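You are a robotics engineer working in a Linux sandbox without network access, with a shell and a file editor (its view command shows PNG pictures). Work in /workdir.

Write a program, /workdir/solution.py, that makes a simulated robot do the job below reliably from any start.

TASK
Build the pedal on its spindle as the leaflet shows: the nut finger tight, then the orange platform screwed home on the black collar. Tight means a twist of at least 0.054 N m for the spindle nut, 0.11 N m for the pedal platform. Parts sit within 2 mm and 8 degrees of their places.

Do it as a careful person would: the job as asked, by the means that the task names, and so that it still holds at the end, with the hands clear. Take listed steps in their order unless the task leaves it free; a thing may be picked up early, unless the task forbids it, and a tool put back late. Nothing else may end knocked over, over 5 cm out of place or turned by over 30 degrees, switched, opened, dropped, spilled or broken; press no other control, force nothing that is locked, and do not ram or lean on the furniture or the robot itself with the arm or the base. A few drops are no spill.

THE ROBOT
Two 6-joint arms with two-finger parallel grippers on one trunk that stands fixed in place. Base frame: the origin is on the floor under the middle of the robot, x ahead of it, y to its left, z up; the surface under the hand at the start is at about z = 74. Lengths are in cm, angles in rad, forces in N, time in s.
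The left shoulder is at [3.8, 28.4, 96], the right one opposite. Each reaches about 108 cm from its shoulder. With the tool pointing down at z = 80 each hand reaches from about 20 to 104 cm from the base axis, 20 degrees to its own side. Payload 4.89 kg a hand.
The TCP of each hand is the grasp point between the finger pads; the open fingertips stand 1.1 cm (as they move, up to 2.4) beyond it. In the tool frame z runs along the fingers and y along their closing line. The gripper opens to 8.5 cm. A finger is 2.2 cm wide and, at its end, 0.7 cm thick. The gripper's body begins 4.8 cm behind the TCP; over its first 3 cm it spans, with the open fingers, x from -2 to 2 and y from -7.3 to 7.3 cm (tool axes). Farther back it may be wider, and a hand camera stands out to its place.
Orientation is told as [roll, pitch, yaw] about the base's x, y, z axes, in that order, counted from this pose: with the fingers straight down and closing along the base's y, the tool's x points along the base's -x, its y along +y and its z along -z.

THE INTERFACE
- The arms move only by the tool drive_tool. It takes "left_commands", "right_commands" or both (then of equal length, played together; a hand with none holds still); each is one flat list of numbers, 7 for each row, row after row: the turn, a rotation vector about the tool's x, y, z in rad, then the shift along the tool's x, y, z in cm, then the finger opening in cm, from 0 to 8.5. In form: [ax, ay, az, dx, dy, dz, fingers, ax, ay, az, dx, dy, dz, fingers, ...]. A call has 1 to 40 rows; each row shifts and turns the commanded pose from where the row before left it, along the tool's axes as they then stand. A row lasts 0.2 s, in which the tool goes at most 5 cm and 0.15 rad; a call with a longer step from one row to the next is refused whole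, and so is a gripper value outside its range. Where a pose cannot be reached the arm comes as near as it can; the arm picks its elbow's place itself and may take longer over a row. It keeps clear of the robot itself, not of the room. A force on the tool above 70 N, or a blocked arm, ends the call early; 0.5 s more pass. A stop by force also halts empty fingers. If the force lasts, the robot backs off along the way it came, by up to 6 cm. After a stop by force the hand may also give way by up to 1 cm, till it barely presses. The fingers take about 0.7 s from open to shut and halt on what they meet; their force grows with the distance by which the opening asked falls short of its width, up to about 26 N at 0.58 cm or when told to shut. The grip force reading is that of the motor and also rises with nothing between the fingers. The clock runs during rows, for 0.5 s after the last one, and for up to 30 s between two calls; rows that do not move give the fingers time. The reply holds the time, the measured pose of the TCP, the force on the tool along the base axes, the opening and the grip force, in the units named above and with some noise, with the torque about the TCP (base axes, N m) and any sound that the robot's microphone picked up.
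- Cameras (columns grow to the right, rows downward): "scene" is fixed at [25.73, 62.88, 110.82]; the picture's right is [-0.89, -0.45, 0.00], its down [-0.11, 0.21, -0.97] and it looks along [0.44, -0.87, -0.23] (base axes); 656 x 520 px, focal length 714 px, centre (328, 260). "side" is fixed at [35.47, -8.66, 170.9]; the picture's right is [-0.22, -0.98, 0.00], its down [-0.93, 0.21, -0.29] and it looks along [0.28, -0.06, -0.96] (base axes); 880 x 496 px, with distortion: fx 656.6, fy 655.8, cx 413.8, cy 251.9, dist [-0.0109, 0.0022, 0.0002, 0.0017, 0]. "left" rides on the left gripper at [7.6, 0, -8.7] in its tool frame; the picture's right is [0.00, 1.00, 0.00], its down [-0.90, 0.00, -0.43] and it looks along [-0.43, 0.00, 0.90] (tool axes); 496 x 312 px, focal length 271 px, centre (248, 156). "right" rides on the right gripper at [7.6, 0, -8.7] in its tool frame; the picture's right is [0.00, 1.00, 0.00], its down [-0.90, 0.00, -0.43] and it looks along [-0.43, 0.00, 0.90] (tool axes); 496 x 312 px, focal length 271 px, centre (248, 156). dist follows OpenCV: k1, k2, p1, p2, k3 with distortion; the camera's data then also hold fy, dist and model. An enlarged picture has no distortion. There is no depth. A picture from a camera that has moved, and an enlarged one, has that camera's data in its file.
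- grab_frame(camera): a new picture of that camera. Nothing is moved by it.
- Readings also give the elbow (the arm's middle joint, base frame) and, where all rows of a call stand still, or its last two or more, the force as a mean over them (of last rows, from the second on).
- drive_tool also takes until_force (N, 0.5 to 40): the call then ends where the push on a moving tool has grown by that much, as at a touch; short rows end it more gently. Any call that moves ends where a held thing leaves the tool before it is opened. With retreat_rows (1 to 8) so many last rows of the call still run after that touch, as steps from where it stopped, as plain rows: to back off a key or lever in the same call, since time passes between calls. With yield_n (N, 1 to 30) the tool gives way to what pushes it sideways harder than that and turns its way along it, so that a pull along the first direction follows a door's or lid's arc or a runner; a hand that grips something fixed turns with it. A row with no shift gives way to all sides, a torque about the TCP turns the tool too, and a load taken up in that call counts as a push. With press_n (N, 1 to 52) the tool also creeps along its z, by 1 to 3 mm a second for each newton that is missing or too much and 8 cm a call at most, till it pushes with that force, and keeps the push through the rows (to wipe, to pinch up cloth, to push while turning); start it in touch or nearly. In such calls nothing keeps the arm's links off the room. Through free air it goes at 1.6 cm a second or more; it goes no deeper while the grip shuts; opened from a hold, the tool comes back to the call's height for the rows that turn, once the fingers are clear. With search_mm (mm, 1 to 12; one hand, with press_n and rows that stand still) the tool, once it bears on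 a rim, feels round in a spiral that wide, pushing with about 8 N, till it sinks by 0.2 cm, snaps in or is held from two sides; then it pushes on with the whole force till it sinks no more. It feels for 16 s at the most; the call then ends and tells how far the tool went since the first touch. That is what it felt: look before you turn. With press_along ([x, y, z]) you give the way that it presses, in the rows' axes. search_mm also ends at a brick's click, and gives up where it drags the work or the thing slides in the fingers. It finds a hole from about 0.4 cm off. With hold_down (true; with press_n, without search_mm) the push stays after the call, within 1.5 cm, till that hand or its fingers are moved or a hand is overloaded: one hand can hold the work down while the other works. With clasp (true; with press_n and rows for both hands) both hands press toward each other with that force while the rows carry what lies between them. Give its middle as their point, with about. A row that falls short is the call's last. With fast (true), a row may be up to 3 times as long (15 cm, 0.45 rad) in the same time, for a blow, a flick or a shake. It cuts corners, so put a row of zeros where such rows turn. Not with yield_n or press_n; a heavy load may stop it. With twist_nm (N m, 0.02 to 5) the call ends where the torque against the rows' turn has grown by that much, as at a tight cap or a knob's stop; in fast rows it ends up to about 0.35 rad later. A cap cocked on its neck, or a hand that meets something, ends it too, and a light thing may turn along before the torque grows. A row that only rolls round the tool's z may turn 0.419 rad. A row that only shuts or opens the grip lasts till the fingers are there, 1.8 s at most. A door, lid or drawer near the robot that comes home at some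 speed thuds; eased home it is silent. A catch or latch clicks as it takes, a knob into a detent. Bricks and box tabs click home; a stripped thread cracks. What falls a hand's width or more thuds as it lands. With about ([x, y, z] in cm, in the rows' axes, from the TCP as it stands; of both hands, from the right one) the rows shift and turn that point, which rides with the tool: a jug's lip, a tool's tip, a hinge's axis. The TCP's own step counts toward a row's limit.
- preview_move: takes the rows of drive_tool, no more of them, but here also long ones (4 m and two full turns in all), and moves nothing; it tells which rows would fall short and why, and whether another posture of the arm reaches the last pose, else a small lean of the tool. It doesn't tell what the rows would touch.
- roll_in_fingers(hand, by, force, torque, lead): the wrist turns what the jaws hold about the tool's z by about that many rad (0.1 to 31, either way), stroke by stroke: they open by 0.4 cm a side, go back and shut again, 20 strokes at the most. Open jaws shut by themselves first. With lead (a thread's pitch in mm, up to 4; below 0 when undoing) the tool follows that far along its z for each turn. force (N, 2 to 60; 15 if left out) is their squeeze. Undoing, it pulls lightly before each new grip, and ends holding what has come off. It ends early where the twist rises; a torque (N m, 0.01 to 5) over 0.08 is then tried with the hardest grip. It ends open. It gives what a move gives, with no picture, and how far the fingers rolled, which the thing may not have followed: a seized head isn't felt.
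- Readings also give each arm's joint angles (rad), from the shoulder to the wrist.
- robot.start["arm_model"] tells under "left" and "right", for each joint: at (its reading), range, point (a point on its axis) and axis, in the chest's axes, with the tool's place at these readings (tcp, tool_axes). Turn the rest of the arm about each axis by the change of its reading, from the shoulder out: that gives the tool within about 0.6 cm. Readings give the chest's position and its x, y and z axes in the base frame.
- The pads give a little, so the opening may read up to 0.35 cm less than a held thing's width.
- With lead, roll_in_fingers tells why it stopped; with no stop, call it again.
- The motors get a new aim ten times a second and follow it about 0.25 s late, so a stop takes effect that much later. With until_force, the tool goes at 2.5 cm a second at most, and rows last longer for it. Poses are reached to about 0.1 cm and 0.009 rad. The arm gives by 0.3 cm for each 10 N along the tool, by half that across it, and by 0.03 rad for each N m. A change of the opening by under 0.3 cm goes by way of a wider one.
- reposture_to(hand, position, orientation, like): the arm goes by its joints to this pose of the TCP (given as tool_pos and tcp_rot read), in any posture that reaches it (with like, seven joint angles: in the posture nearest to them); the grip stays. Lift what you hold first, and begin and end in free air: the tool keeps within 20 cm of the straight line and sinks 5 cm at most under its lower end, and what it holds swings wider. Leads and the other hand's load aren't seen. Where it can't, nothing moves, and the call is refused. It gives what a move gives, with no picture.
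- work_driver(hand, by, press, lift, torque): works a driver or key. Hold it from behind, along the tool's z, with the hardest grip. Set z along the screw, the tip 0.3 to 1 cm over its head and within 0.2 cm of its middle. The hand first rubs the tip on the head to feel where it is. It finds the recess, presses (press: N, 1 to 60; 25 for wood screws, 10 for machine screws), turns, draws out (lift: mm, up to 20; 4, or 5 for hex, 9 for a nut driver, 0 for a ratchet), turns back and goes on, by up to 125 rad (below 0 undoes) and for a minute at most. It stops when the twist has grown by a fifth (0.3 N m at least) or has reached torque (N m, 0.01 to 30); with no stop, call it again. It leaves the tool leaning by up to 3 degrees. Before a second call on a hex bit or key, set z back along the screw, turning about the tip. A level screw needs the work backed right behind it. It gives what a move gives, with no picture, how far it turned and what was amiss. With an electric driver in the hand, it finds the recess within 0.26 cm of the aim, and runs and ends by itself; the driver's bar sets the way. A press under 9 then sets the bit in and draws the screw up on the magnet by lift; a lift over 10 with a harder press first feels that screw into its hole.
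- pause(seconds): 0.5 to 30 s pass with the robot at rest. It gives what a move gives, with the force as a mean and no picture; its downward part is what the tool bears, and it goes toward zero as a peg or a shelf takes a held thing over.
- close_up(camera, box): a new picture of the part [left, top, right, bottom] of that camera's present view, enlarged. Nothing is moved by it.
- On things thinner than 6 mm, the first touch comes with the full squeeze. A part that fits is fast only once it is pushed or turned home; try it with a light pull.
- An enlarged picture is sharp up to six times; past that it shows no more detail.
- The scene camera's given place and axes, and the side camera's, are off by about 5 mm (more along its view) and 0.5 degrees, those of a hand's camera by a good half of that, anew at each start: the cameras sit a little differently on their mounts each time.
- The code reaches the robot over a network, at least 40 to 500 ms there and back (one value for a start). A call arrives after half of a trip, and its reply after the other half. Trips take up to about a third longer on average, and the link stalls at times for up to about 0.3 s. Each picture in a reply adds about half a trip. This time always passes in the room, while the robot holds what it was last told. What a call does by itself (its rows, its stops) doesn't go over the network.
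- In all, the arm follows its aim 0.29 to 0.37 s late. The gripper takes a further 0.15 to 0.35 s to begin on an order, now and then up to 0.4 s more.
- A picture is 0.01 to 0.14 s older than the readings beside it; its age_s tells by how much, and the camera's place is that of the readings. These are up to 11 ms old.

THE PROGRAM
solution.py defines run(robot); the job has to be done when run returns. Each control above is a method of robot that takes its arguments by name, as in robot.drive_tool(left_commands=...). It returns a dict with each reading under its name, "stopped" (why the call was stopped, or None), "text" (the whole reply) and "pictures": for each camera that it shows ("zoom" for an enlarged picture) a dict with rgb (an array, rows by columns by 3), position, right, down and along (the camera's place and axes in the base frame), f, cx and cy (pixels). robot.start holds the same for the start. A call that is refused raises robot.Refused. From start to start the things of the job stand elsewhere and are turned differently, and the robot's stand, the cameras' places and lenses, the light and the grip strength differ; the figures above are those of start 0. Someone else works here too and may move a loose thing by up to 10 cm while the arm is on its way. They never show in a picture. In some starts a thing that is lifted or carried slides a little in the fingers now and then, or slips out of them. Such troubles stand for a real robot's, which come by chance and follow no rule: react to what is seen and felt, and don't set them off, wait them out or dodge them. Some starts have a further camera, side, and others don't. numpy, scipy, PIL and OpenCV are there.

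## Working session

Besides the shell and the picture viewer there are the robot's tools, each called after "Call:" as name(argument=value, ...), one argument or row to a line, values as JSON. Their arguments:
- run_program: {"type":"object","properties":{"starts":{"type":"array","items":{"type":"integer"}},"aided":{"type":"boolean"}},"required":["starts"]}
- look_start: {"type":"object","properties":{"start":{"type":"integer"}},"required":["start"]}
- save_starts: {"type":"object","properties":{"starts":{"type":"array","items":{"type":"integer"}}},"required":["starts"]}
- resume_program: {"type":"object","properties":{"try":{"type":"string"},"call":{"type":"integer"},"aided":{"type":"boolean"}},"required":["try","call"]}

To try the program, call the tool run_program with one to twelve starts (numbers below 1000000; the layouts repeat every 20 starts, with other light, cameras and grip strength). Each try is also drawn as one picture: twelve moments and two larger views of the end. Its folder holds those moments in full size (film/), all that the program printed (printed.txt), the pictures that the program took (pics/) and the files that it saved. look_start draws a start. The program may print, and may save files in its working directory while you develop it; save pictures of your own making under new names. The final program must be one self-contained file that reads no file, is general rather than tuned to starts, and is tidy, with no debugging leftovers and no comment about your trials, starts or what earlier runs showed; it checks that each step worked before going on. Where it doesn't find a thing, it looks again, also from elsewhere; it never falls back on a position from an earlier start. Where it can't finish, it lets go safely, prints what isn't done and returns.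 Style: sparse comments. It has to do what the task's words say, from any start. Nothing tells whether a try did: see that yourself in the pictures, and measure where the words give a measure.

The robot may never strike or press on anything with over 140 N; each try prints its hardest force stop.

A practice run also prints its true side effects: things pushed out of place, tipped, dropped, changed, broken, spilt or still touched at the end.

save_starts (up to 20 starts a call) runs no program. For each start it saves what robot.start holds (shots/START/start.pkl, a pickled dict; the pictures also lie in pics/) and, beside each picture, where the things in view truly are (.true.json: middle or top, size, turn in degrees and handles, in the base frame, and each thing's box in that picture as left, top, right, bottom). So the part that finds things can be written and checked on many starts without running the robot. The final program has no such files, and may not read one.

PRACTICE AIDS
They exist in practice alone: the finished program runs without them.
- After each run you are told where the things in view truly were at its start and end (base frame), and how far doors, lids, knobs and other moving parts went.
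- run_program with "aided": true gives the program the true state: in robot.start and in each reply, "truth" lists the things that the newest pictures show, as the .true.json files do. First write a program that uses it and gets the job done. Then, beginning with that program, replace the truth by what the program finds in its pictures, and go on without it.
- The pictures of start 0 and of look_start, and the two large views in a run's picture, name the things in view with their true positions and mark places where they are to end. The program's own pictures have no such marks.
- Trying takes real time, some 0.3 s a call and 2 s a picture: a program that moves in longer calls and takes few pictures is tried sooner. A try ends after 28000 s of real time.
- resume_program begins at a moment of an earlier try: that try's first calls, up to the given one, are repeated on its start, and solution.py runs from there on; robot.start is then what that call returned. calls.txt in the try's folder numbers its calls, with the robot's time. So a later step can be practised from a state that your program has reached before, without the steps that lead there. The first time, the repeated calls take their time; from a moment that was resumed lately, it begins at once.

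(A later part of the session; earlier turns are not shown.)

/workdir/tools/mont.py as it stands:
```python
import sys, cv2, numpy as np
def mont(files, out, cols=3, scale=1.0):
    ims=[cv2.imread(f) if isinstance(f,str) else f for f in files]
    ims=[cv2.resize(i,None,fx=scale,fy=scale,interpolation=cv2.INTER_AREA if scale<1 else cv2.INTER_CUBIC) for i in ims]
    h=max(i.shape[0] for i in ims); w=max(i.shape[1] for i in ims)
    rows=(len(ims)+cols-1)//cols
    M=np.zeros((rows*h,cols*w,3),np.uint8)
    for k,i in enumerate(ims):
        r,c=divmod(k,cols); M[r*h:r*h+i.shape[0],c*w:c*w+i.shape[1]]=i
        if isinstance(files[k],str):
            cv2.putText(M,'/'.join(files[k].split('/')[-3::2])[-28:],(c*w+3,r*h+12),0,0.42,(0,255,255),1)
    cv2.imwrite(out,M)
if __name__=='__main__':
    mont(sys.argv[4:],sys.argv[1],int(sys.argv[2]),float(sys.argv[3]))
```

View /workdir/view/a.png

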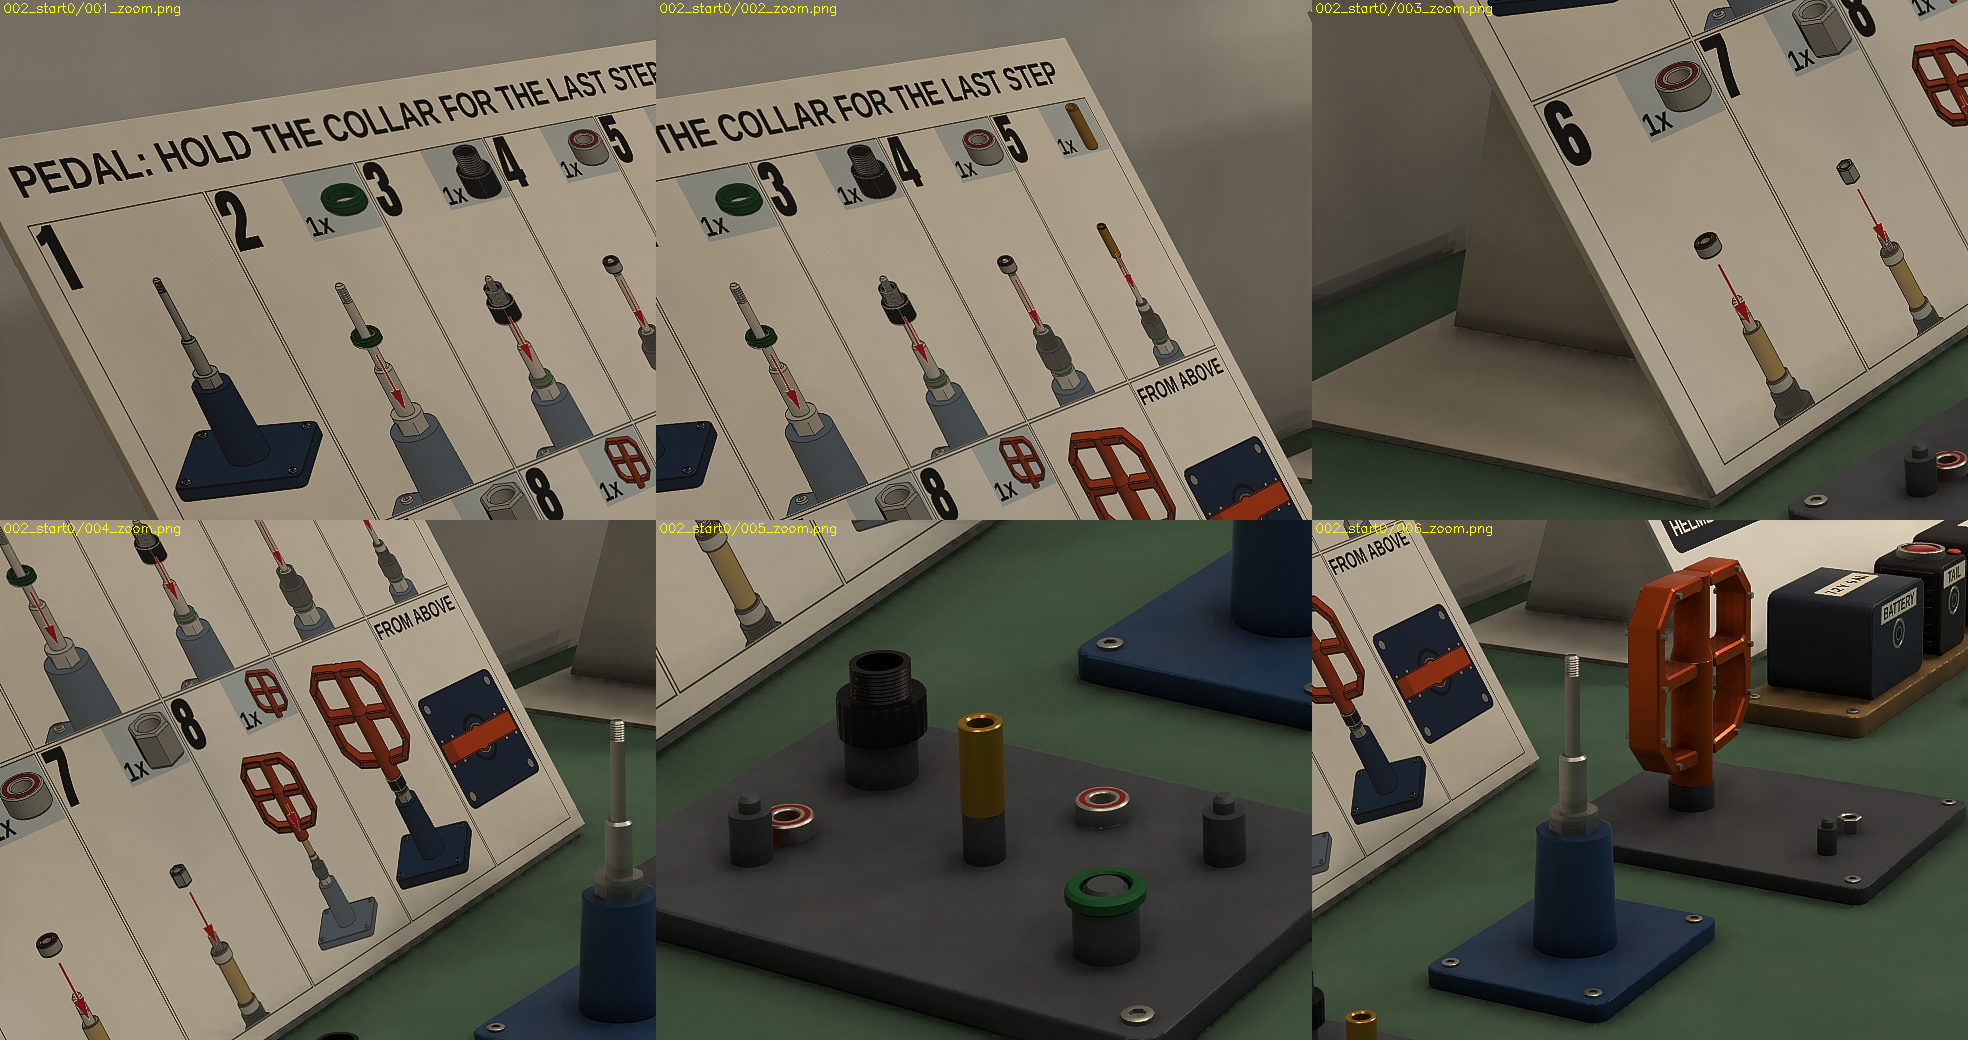

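View /workdir/view/b.png

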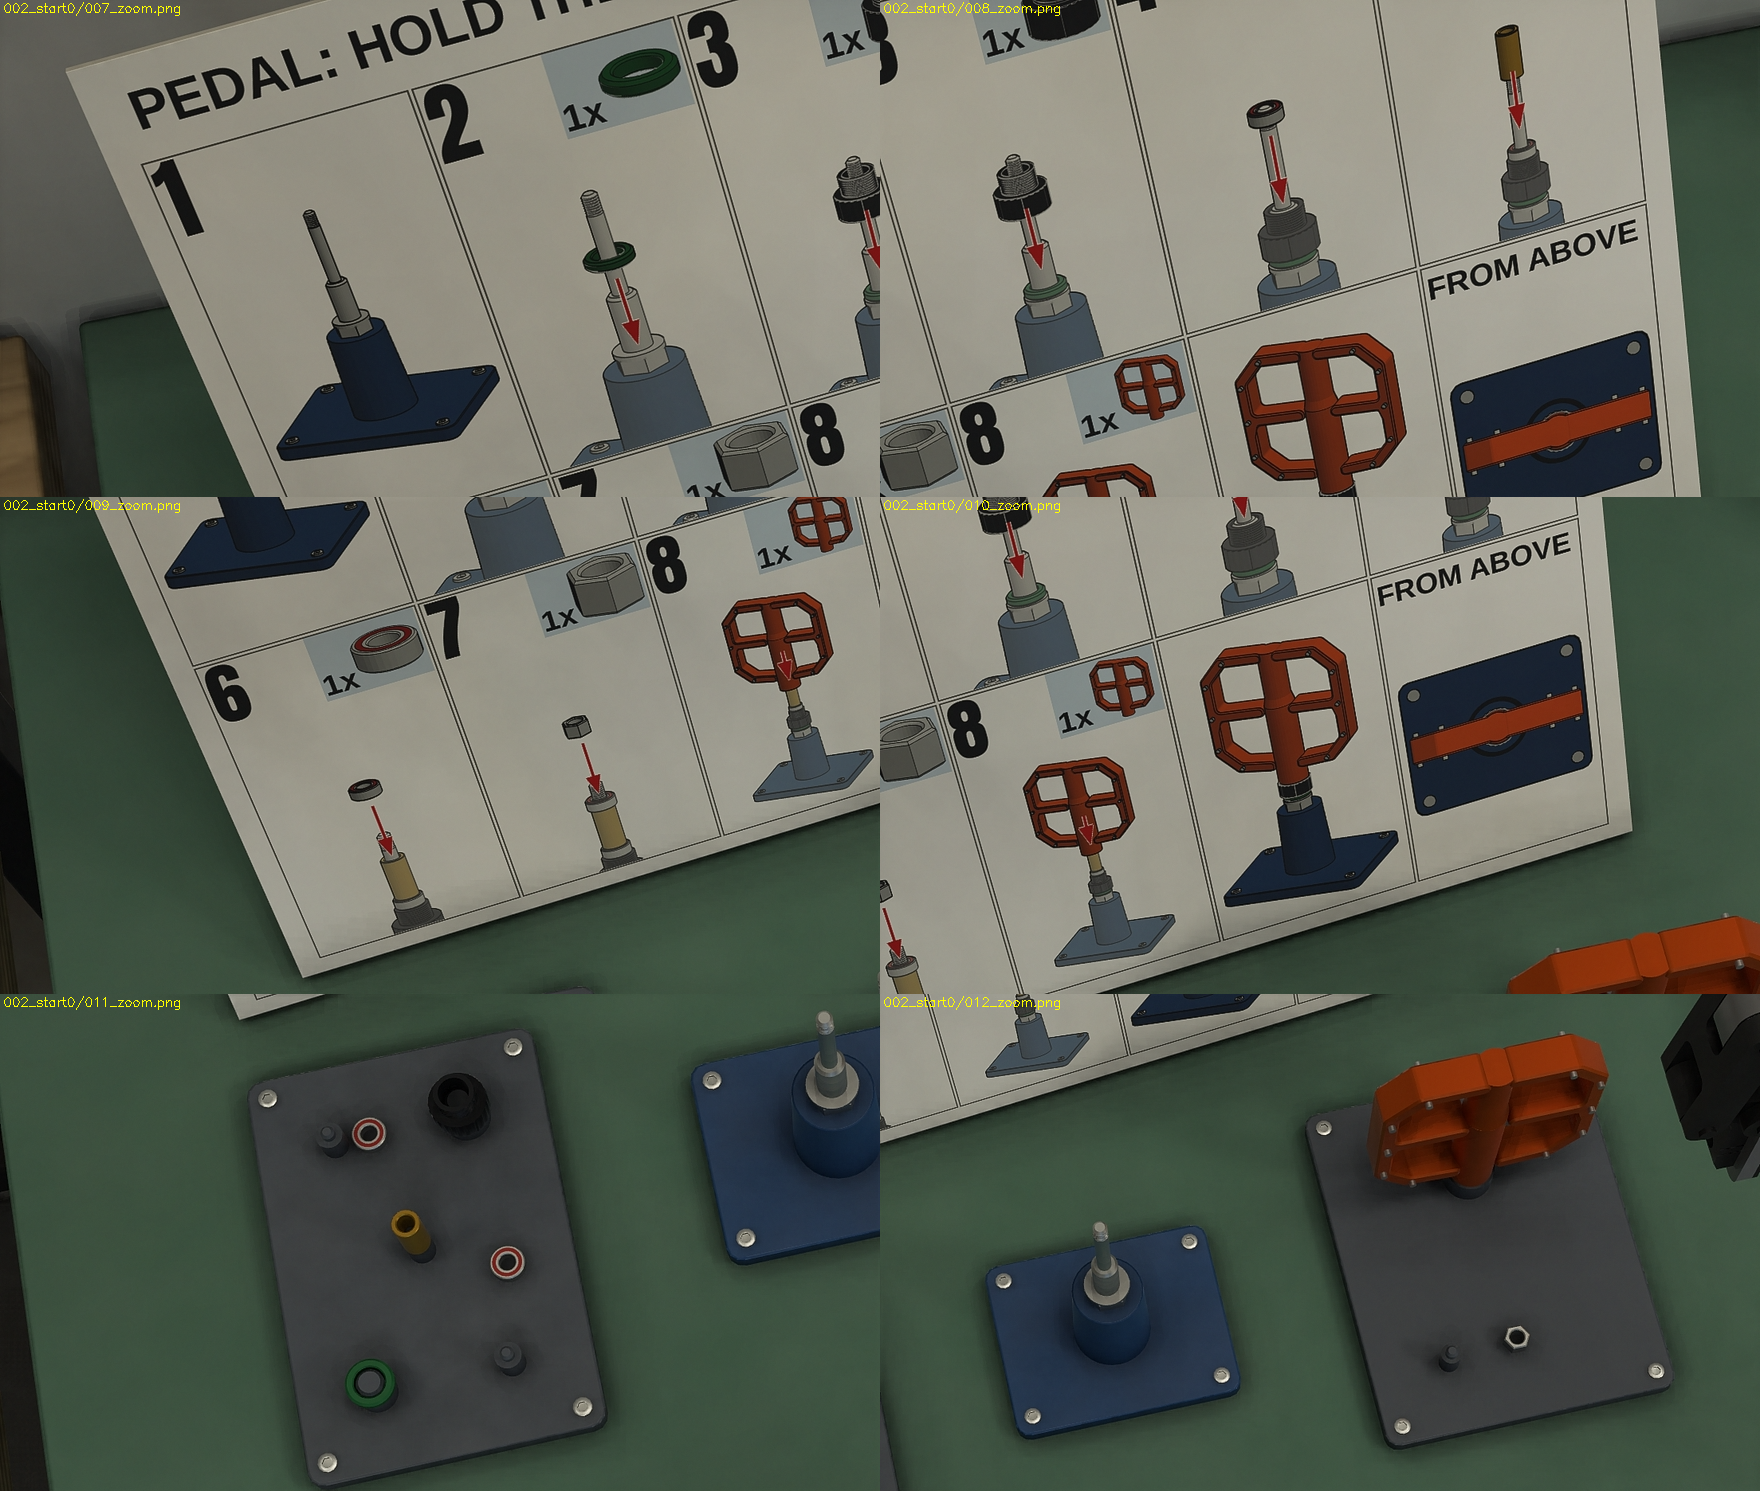

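```bash
cd /workdir; cat > tools/summ.py <<'EOF'
import json,glob,pickle,sys
for s in sorted([int(d.split('/')[1]) for d in glob.glob('shots/*')]):
    st=pickle.load(open(f'shots/{s}/start.pkl','rb'))
    th={}
    for f in glob.glob(f'shots/{s}/pics/*.true.json'):
        for t in json.load(open(f))['things']:
            th[(t['name'],tuple(t['centre']))]=t
    print('==',s,list(st['pictures']),st['left_tool_pos'],st['right_tool_pos'],st['chest position'],'scene',st['pictures']['scene']['position'], 'side',st['pictures'].get('side',{}).get('position'))
    out=[]
    for k in sorted(th):
        t=th[k]
        if any(w in t['name'] for w in ['spindle','collar','pedal','sleeve']):
            out.append(f"{t['name'].split()[-1]} {t['centre']} y{t['yaw']:.0f} t{t['tilt']} {t['size'] if s<3 else ''}")
    print('   ','; '.join(out))
EOF
python3 tools/summ.py
python3 tools/mont.py view/a.png 4 0.75 $(for i in 0 1 2 3 4 5 6 7 8 9 10 11; do echo shots/$i/pics/000_scene.png; done)
python3 tools/mont.py view/b.png 4 0.75 $(for i in 12 13 14 15 16 17 18 19; do echo shots/$i/pics/000_scene.png; done)
```

```text
== 0 ['scene', 'right', 'left', 'side'] [51.97, 21.0, 110.44] [58.81, -34.3, 109.33] [0.02, -0.01, 96.01] scene [ 25.73  62.88 110.82] side [ 35.47  -8.66 170.9 ]
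    sleeve [68.2, 4.0, 77.1] y-90 t0 [1.0, 1.0, 2.2]; collar [72.9, 1.5, 76.9] y-95 t0 [2.2, 2.2, 1.8]; bearing [66.9, 1.0, 75.0] y-82 t0 [1.3, 1.3, 0.5]; bearing [73.0, 5.2, 75.0] y-80 t0 [1.3, 1.3, 0.5]; platform [72.7, -29.0, 81.0] y-90 t0 [9.5, 2.0, 10.1]; nut [64.7, -29.0, 75.1] y-90 t0 [1.0, 1.2, 0.7]; seal [63.2, 6.5, 76.2] y-90 t0 [1.8, 1.8, 0.4]
== 1 ['scene', 'right', 'left', 'side'] [56.48, 27.84, 111.84] [64.4, -21.9, 107.96] [0.01, 0.01, 96.0] scene [ 18.49  71.43 112.33] side [ 28.42   0.48 171.34]
    sleeve [63.2, 14.0, 77.1] y-90 t0 [1.0, 1.0, 2.2]; collar [68.0, 11.5, 76.9] y-91 t0 [2.2, 2.2, 1.8]; bearing [59.5, 12.1, 75.0] y-84 t0 [1.3, 1.3, 0.5]; bearing [66.9, 15.8, 75.0] y-85 t0 [1.3, 1.3, 0.5]; platform [67.7, -19.0, 81.0] y-90 t0 [9.5, 2.0, 10.1]; nut [60.6, -20.1, 75.1] y-69 t0 [1.0, 1.2, 0.7]; seal [58.2, 16.5, 76.2] y-90 t0 [1.8, 1.8, 0.4]
== 2 ['scene', 'right', 'left', 'side'] [58.21, 23.45, 113.88] [66.44, -31.98, 105.71] [-0.01, 0.01, 96.02] scene [ 14.64 -78.87 110.99] side [ 32.87 -16.04 177.57]
    sleeve [63.2, 4.0, 77.1] y-90 t0 [1.0, 1.0, 2.2]; collar [68.0, 1.5, 76.9] y-90 t0 [2.2, 2.2, 1.8]; bearing [59.4, 2.3, 75.0] y-90 t0 [1.3, 1.3, 0.5]; bearing [68.0, 6.5, 76.2] y-87 t0 [1.3, 1.3, 0.5]; platform [67.7, -29.0, 81.0] y-90 t0 [9.5, 2.0, 10.1]; nut [60.6, -25.6, 75.1] y-66 t0 [1.0, 1.2, 0.7]; seal [58.2, 6.5, 76.2] y-90 t0 [1.8, 1.8, 0.4]
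== 3 ['scene', 'right', 'left', 'side'] [56.37, 31.22, 115.52] [53.2, -17.68, 108.17] [-0.01, -0.0, 96.01] scene [ 42.8  -75.36 116.44] side [ 29.2   13.85 173.58]
    sleeve [63.2, 14.0, 77.1] y-90 t0 ; collar [68.0, 11.5, 76.9] y-90 t0 ; bearing [59.5, 12.0, 75.0] y-87 t0 ; bearing [62.4, 16.9, 75.0] y-92 t0 ; platform [67.7, -19.0, 81.0] y-90 t0 ; nut [62.8, -18.1, 75.1] y-75 t0 ; seal [58.2, 16.5, 76.2] y-90 t0 
== 4 ['scene', 'right', 'left', 'side'] [49.53, 26.3, 115.34] [55.0, -22.94, 114.27] [0.0, -0.0, 96.0] scene [ 23.14  68.77 114.83] side [ 29.07 -10.47 167.38]
    sleeve [63.2, 14.0, 77.1] y-90 t0 ; collar [68.0, 11.5, 76.9] y-90 t0 ; bearing [59.5, 11.6, 75.0] y-80 t0 ; bearing [68.0, 16.5, 76.2] y-90 t0 ; platform [67.7, -19.0, 81.0] y-90 t0 ; nut [62.7, -16.8, 75.1] y-98 t0 ; seal [58.2, 16.5, 76.2] y-90 t0 
== 5 ['scene', 'right', 'left', 'side'] [55.74, 31.38, 106.62] [54.76, -12.0, 110.73] [-0.01, 0.01, 96.0] scene [  6.41  61.55 117.07] side [ 33.2   6.4 169. ]
    sleeve [63.2, 19.0, 77.1] y-90 t0 ; collar [68.0, 16.5, 76.9] y-90 t0 ; bearing [58.8, 17.9, 75.0] y-94 t0 ; bearing [68.0, 21.5, 76.2] y-90 t0 ; platform [67.7, -14.0, 81.0] y-90 t0 ; nut [58.7, -11.9, 75.1] y-102 t0 ; seal [58.2, 21.5, 76.2] y-90 t0 
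== 6 ['scene', 'right', 'left', 'side'] [65.02, 34.99, 107.25] [52.56, -19.49, 112.85] [0.01, -0.02, 96.0] scene [ 19.65 -65.47 122.9 ] side [ 32.8   18.15 175.81]
    sleeve [63.2, 14.0, 77.1] y-90 t0 ; collar [68.0, 11.5, 76.9] y-90 t0 ; bearing [57.4, 12.8, 75.0] y-91 t0 ; bearing [66.6, 16.1, 75.0] y-89 t0 ; platform [67.7, -19.0, 81.0] y-90 t0 ; nut [59.7, -20.3, 75.1] y-99 t0 ; seal [58.2, 16.5, 76.2] y-90 t0 
== 7 ['scene', 'right', 'left', 'side'] [53.6, 16.39, 111.19] [64.76, -30.25, 106.73] [0.01, 0.01, 96.0] scene [ 37.57 -81.38 118.7 ] side [ 36.6  -10.08 173.45]
    sleeve [63.2, 9.0, 77.1] y-90 t0 ; collar [68.0, 6.5, 76.9] y-90 t0 ; bearing [58.2, 6.5, 76.2] y-90 t0 ; bearing [68.1, 10.4, 75.0] y-88 t0 ; platform [67.7, -24.0, 81.0] y-90 t0 ; nut [61.9, -24.8, 75.1] y-82 t0 ; seal [58.2, 11.5, 76.2] y-90 t0 
== 8 ['scene', 'right', 'left', 'side'] [48.22, 35.46, 108.87] [54.98, -10.91, 111.08] [-0.02, 0.02, 96.0] scene [ 40.41 -67.83 112.75] side [ 24.77  15.   169.4 ]
    sleeve [63.2, 19.0, 77.1] y-90 t0 ; collar [68.0, 16.5, 76.9] y-90 t0 ; bearing [58.8, 17.6, 75.0] y-93 t0 ; bearing [66.3, 21.1, 75.0] y-77 t0 ; platform [67.7, -14.0, 81.0] y-90 t0 ; nut [60.1, -12.5, 75.1] y-102 t0 ; seal [58.2, 21.5, 76.2] y-90 t0 
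== 9 ['scene', 'right', 'left', 'side'] [61.7, 17.77, 106.47] [51.07, -30.8, 114.59] [-0.02, 0.01, 95.99] scene [ 34.83 -82.65 108.63] side [ 61.08   0.52 173.03]
    sleeve [63.2, 4.0, 77.1] y-90 t0 ; collar [68.0, 1.5, 76.9] y-90 t0 ; bearing [59.3, 2.5, 75.0] y-96 t0 ; bearing [67.3, 5.6, 75.0] y-89 t0 ; platform [67.7, -29.0, 81.0] y-90 t0 ; nut [59.3, -27.4, 75.1] y-69 t0 ; seal [58.2, 6.5, 76.2] y-90 t0 
== 10 ['scene', 'right', 'left', 'side'] [61.16, 32.33, 112.42] [51.06, -23.08, 112.17] [-0.01, -0.01, 96.0] scene [ 30.33  77.55 126.61] side [ 52.17  -4.81 178.67]
    sleeve [63.2, 14.0, 77.1] y-90 t0 ; collar [68.0, 11.5, 76.9] y-90 t0 ; bearing [58.8, 12.8, 75.0] y-92 t0 ; bearing [68.1, 15.3, 75.0] y-81 t0 ; platform [67.7, -19.0, 81.0] y-90 t0 ; seal [58.2, 16.5, 76.2] y-90 t0 
== 11 ['scene', 'right', 'left', 'side'] [56.31, 20.53, 106.71] [59.55, -28.36, 106.63] [-0.01, 0.01, 96.0] scene [ 19.98  60.04 114.84] side [ 32.07  -4.65 168.61]
    sleeve [68.2, 9.0, 77.1] y-90 t0 ; collar [71.6, 12.7, 75.9] y-175 t90 ; bearing [63.1, 8.0, 75.0] y-90 t0 ; bearing [68.4, 6.1, 75.0] y-99 t0 ; platform [72.7, -24.0, 81.0] y-90 t0 ; nut [67.7, -26.7, 75.1] y-97 t0 ; seal [63.2, 11.5, 76.2] y-90 t0 
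== 12 ['scene', 'right', 'left', 'side'] [50.17, 24.99, 114.02] [53.68, -16.14, 105.48] [-0.01, -0.0, 96.01] scene [ 18.92  58.85 125.67] side [ 34.51  -7.92 166.71]
    sleeve [73.2, 19.0, 77.1] y-90 t0 ; collar [78.0, 16.5, 76.9] y-90 t0 ; bearing [72.1, 21.8, 75.0] y-86 t0 ; bearing [76.3, 21.5, 75.0] y-84 t0 ; platform [77.7, -14.0, 81.0] y-90 t0 ; nut [72.7, -12.9, 75.1] y-81 t0 ; seal [68.2, 21.5, 76.2] y-90 t0 
== 13 ['scene', 'right', 'left', 'side'] [60.22, 23.28, 105.92] [54.48, -13.22, 114.4] [0.01, -0.0, 96.0] scene [ 29.41  74.76 112.44] side [ 26.59   8.81 172.02]
    sleeve [63.2, 14.0, 77.1] y-90 t0 ; collar [68.0, 11.5, 76.9] y-90 t0 ; bearing [58.2, 11.5, 76.2] y-90 t0 ; bearing [63.9, 17.0, 75.0] y-85 t0 ; platform [67.7, -19.0, 81.0] y-90 t0 ; nut [59.9, -20.9, 75.1] y-91 t0 ; seal [58.2, 16.5, 76.2] y-90 t0 
== 14 ['scene', 'right', 'left', 'side'] [51.5, 22.12, 110.08] [55.38, -23.39, 107.84] [-0.0, -0.01, 96.0] scene [ 16.86  68.56 112.32] side [ 32.23  -7.3  173.09]
    sleeve [63.2, 14.0, 77.1] y-90 t0 ; collar [68.0, 11.5, 76.9] y-90 t0 ; bearing [58.2, 11.5, 76.2] y-90 t0 ; bearing [68.2, 15.2, 75.4] y-166 t90 ; platform [67.7, -19.0, 81.0] y-90 t0 ; nut [62.4, -20.6, 75.1] y-108 t0 ; seal [58.2, 16.5, 76.2] y-90 t0 
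== 15 ['scene', 'right', 'left', 'side'] [56.48, 24.29, 113.32] [52.09, -20.7, 113.32] [0.02, 0.0, 96.0] scene [  8.8  -62.91 114.46] side [ 28.75   3.34 171.72]
    sleeve [63.2, 14.0, 77.1] y-90 t0 ; collar [69.5, 15.7, 75.7] y60 t180 ; bearing [58.2, 12.7, 75.0] y-84 t0 ; bearing [68.0, 16.6, 76.2] y-92 t0 ; platform [67.7, -19.0, 81.0] y-90 t0 ; nut [61.5, -20.9, 75.1] y-98 t0 ; seal [58.2, 16.5, 76.2] y-90 t0 
== 16 ['scene', 'right', 'left', 'side'] [66.59, 32.93, 108.23] [52.47, -19.76, 113.38] [-0.01, -0.02, 96.0] scene [ 15.88  68.67 126.17] side [ 43.07   8.3  175.91]
    sleeve [63.2, 14.0, 77.1] y-90 t0 ; collar [68.0, 11.5, 76.9] y-90 t0 ; bearing [58.2, 11.5, 76.2] y-90 t0 ; bearing [67.2, 15.7, 75.0] y-85 t0 ; platform [67.7, -19.0, 81.0] y-90 t0 ; nut [63.6, -19.5, 75.1] y-90 t0 ; seal [58.2, 16.5, 76.2] y-90 t0 
== 17 ['scene', 'right', 'left', 'side'] [55.49, 45.11, 105.54] [59.5, -14.12, 111.59] [-0.0, 0.01, 95.98] scene [ 17.78 -55.88 109.42] side [ 30.51  13.69 174.28]
    sleeve [68.2, 24.0, 77.1] y-90 t0 ; collar [73.0, 21.5, 76.9] y-90 t0 ; bearing [63.2, 23.0, 75.0] y-104 t0 ; bearing [71.5, 25.3, 75.0] y-94 t0 ; platform [72.7, -9.0, 81.0] y-90 t0 ; nut [66.3, -6.6, 75.1] y-68 t0 ; seal [63.2, 26.5, 76.2] y-90 t0 
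== 18 ['scene', 'right', 'left', 'side'] [55.76, 25.65, 106.51] [57.68, -16.67, 108.15] [0.01, 0.02, 95.99] scene [  5.04  50.31 126.19] side [ 27.33   4.38 166.69]
    sleeve [63.2, 14.0, 77.1] y-90 t0 ; collar [68.0, 11.5, 76.9] y-90 t0 ; bearing [58.4, 12.9, 75.0] y-87 t0 ; bearing [67.1, 16.0, 75.5] y-65 t58 ; platform [67.7, -19.0, 81.0] y-90 t0 ; nut [64.1, -14.9, 75.1] y-86 t0 ; seal [58.2, 16.5, 76.2] y-90 t0 
== 19 ['scene', 'right', 'left', 'side'] [53.48, 26.76, 115.12] [55.11, -10.22, 106.43] [-0.01, 0.01, 95.99] scene [ 36.57  75.26 118.71] side [ 63.54  16.18 171.72]
    sleeve [63.2, 19.0, 77.1] y-90 t0 ; collar [68.0, 16.5, 76.9] y-90 t0 ; bearing [58.2, 16.5, 76.2] y-90 t0 ; bearing [66.7, 20.7, 75.0] y-93 t0 ; platform [67.7, -14.0, 81.0] y-90 t0 ; nut [61.1, -14.5, 75.1] y-84 t0 ; seal [58.2, 21.5, 76.2] y-90 t0 
```

View /workdir/view/a.png

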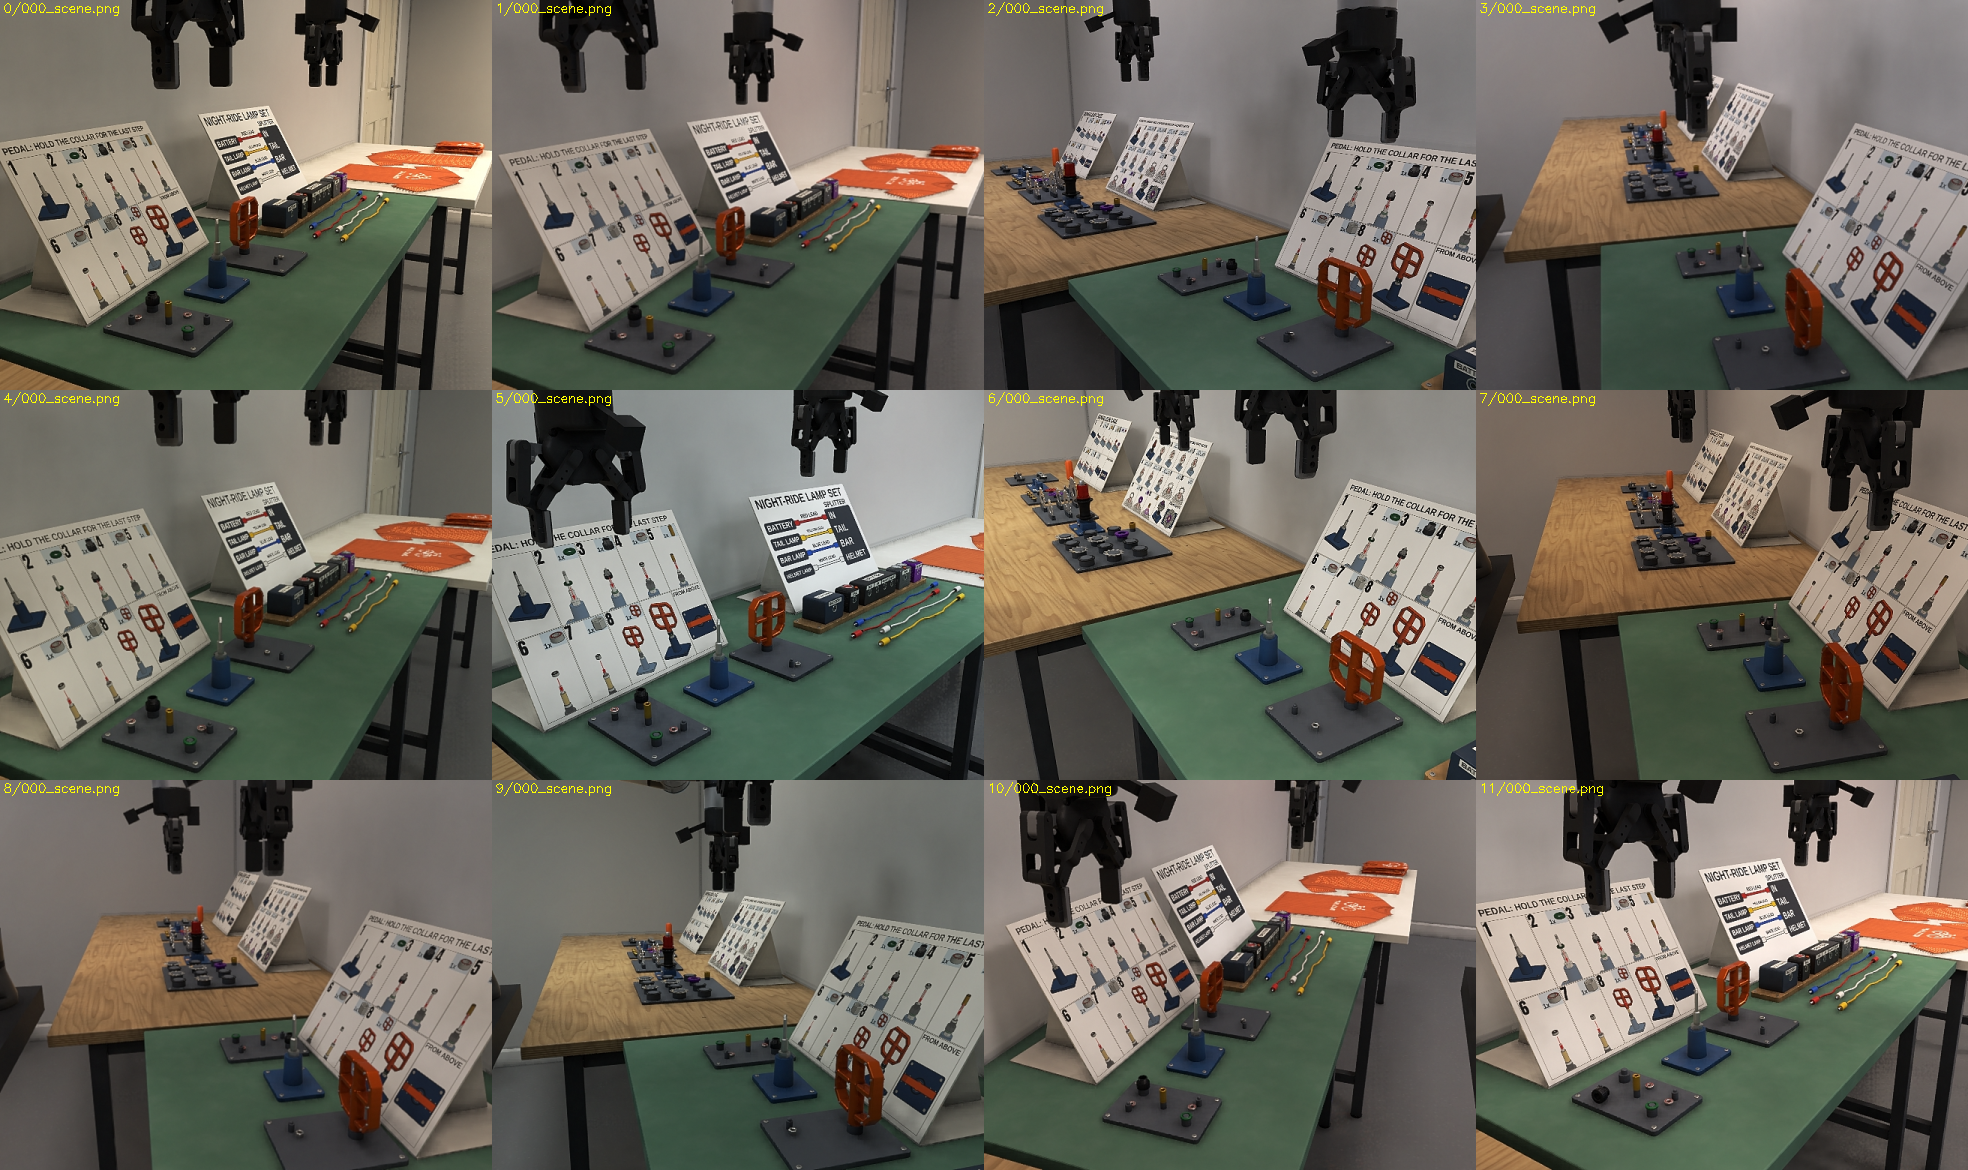

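View /workdir/view/b.png

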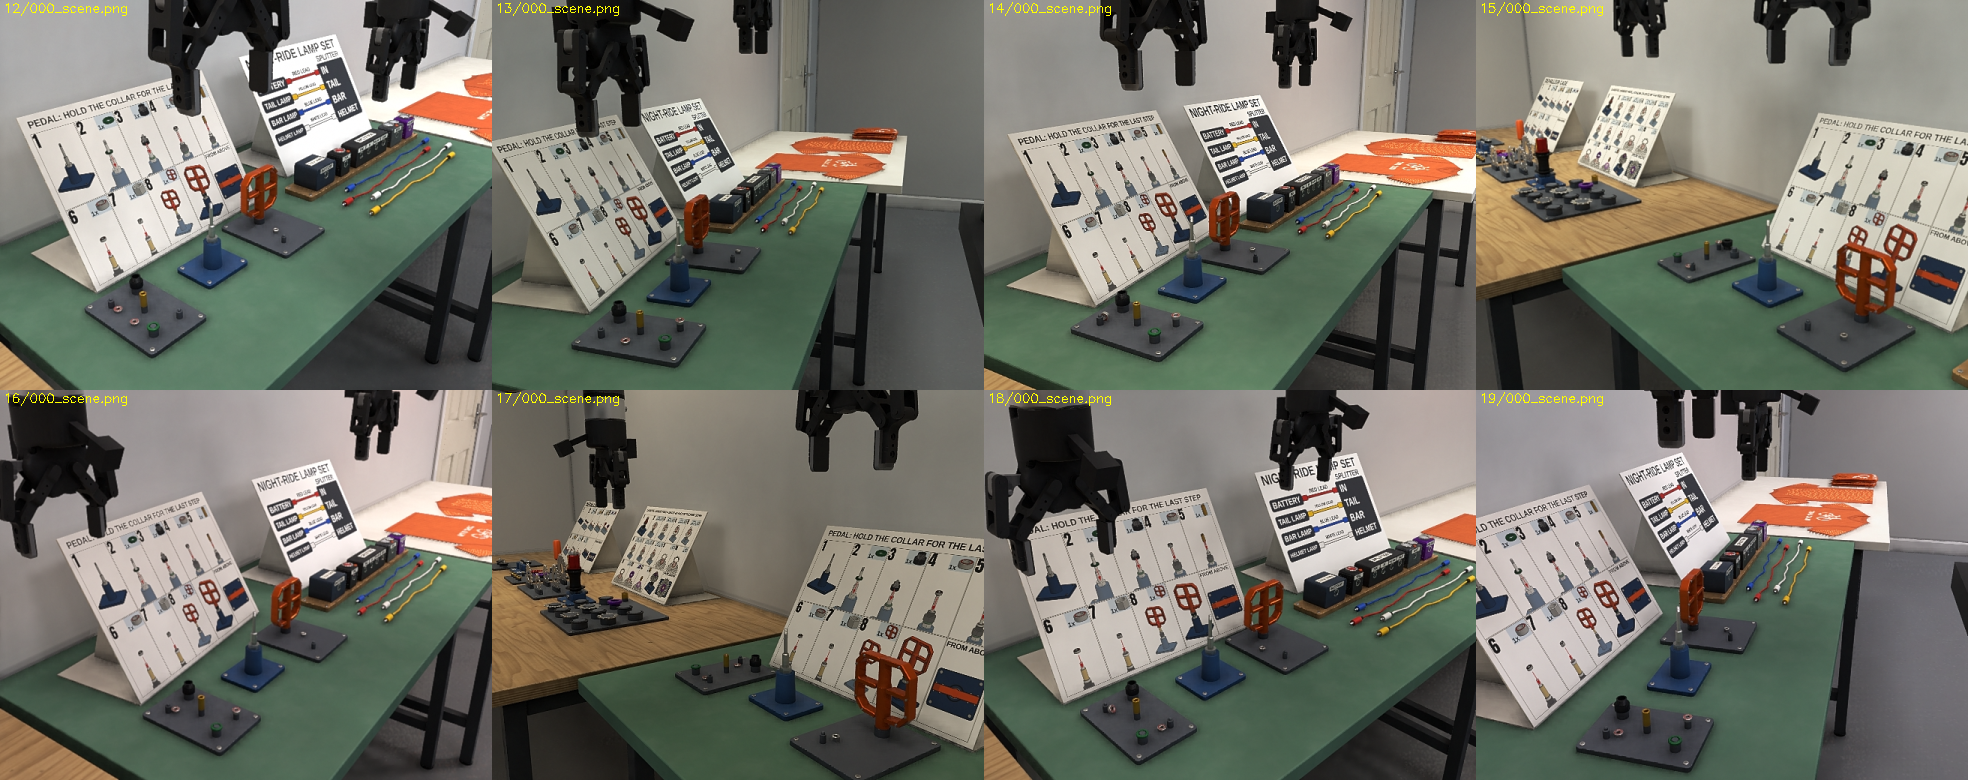

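Call:
save_starts(
  starts=[20,21,22,23,24,25,26,27,28,29,30,31,32,33,34,35,36,37,38,39],
)

```text
shots/20: start.pkl, pics/000_scene.true.json, pics/000_right.true.json, pics/000_left.true.json, pics/000_side.true.json
shots/21: start.pkl, pics/000_scene.true.json, pics/000_right.true.json, pics/000_left.true.json, pics/000_side.true.json
shots/22: start.pkl, pics/000_scene.true.json, pics/000_right.true.json, pics/000_left.true.json, pics/000_side.true.json
shots/23: start.pkl, pics/000_scene.true.json, pics/000_right.true.json, pics/000_left.true.json, pics/000_side.true.json
shots/24: start.pkl, pics/000_scene.true.json, pics/000_right.true.json, pics/000_left.true.json, pics/000_side.true.json
shots/25: start.pkl, pics/000_scene.true.json, pics/000_right.true.json, pics/000_left.true.json, pics/000_side.true.json
shots/26: start.pkl, pics/000_scene.true.json, pics/000_right.true.json, pics/000_left.true.json, pics/000_side.true.json
shots/27: start.pkl, pics/000_scene.true.json, pics/000_right.true.json, pics/000_left.true.json, pics/000_side.true.json
shots/28: start.pkl, pics/000_scene.true.json, pics/000_right.true.json, pics/000_left.true.json, pics/000_side.true.json
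shots/29: start.pkl, pics/000_scene.true.json, pics/000_right.true.json, pics/000_left.true.json, pics/000_side.true.json
shots/30: start.pkl, pics/000_scene.true.json, pics/000_right.true.json, pics/000_left.true.json, pics/000_side.true.json
shots/31: start.pkl, pics/000_scene.true.json, pics/000_right.true.json, pics/000_left.true.json, pics/000_side.true.json
shots/32: start.pkl, pics/000_scene.true.json, pics/000_right.true.json, pics/000_left.true.json, pics/000_side.true.json
shots/33: start.pkl, pics/000_scene.true.json, pics/000_right.true.json, pics/000_left.true.json, pics/000_side.true.json
shots/34: start.pkl, pics/000_scene.true.json, pics/000_right.true.json, pics/000_left.true.json, pics/000_side.true.json
shots/35: start.pkl, pics/000_scene.true.json, pics/000_right.true.json, pics/000_left.true.json, pics/000_side.true.json
shots/36: start.pkl, pics/000_scene.true.json, pics/000_right.true.json, pics/000_left.true.json, pics/000_side.true.json
shots/37: start.pkl, pics/000_scene.true.json, pics/000_right.true.json, pics/000_left.true.json, pics/000_side.true.json
shots/38: start.pkl, pics/000_scene.true.json, pics/000_right.true.json, pics/000_left.true.json, pics/000_side.true.json
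shots/39: start.pkl, pics/000_scene.true.json, pics/000_right.true.json, pics/000_left.true.json, pics/000_side.true.json
```

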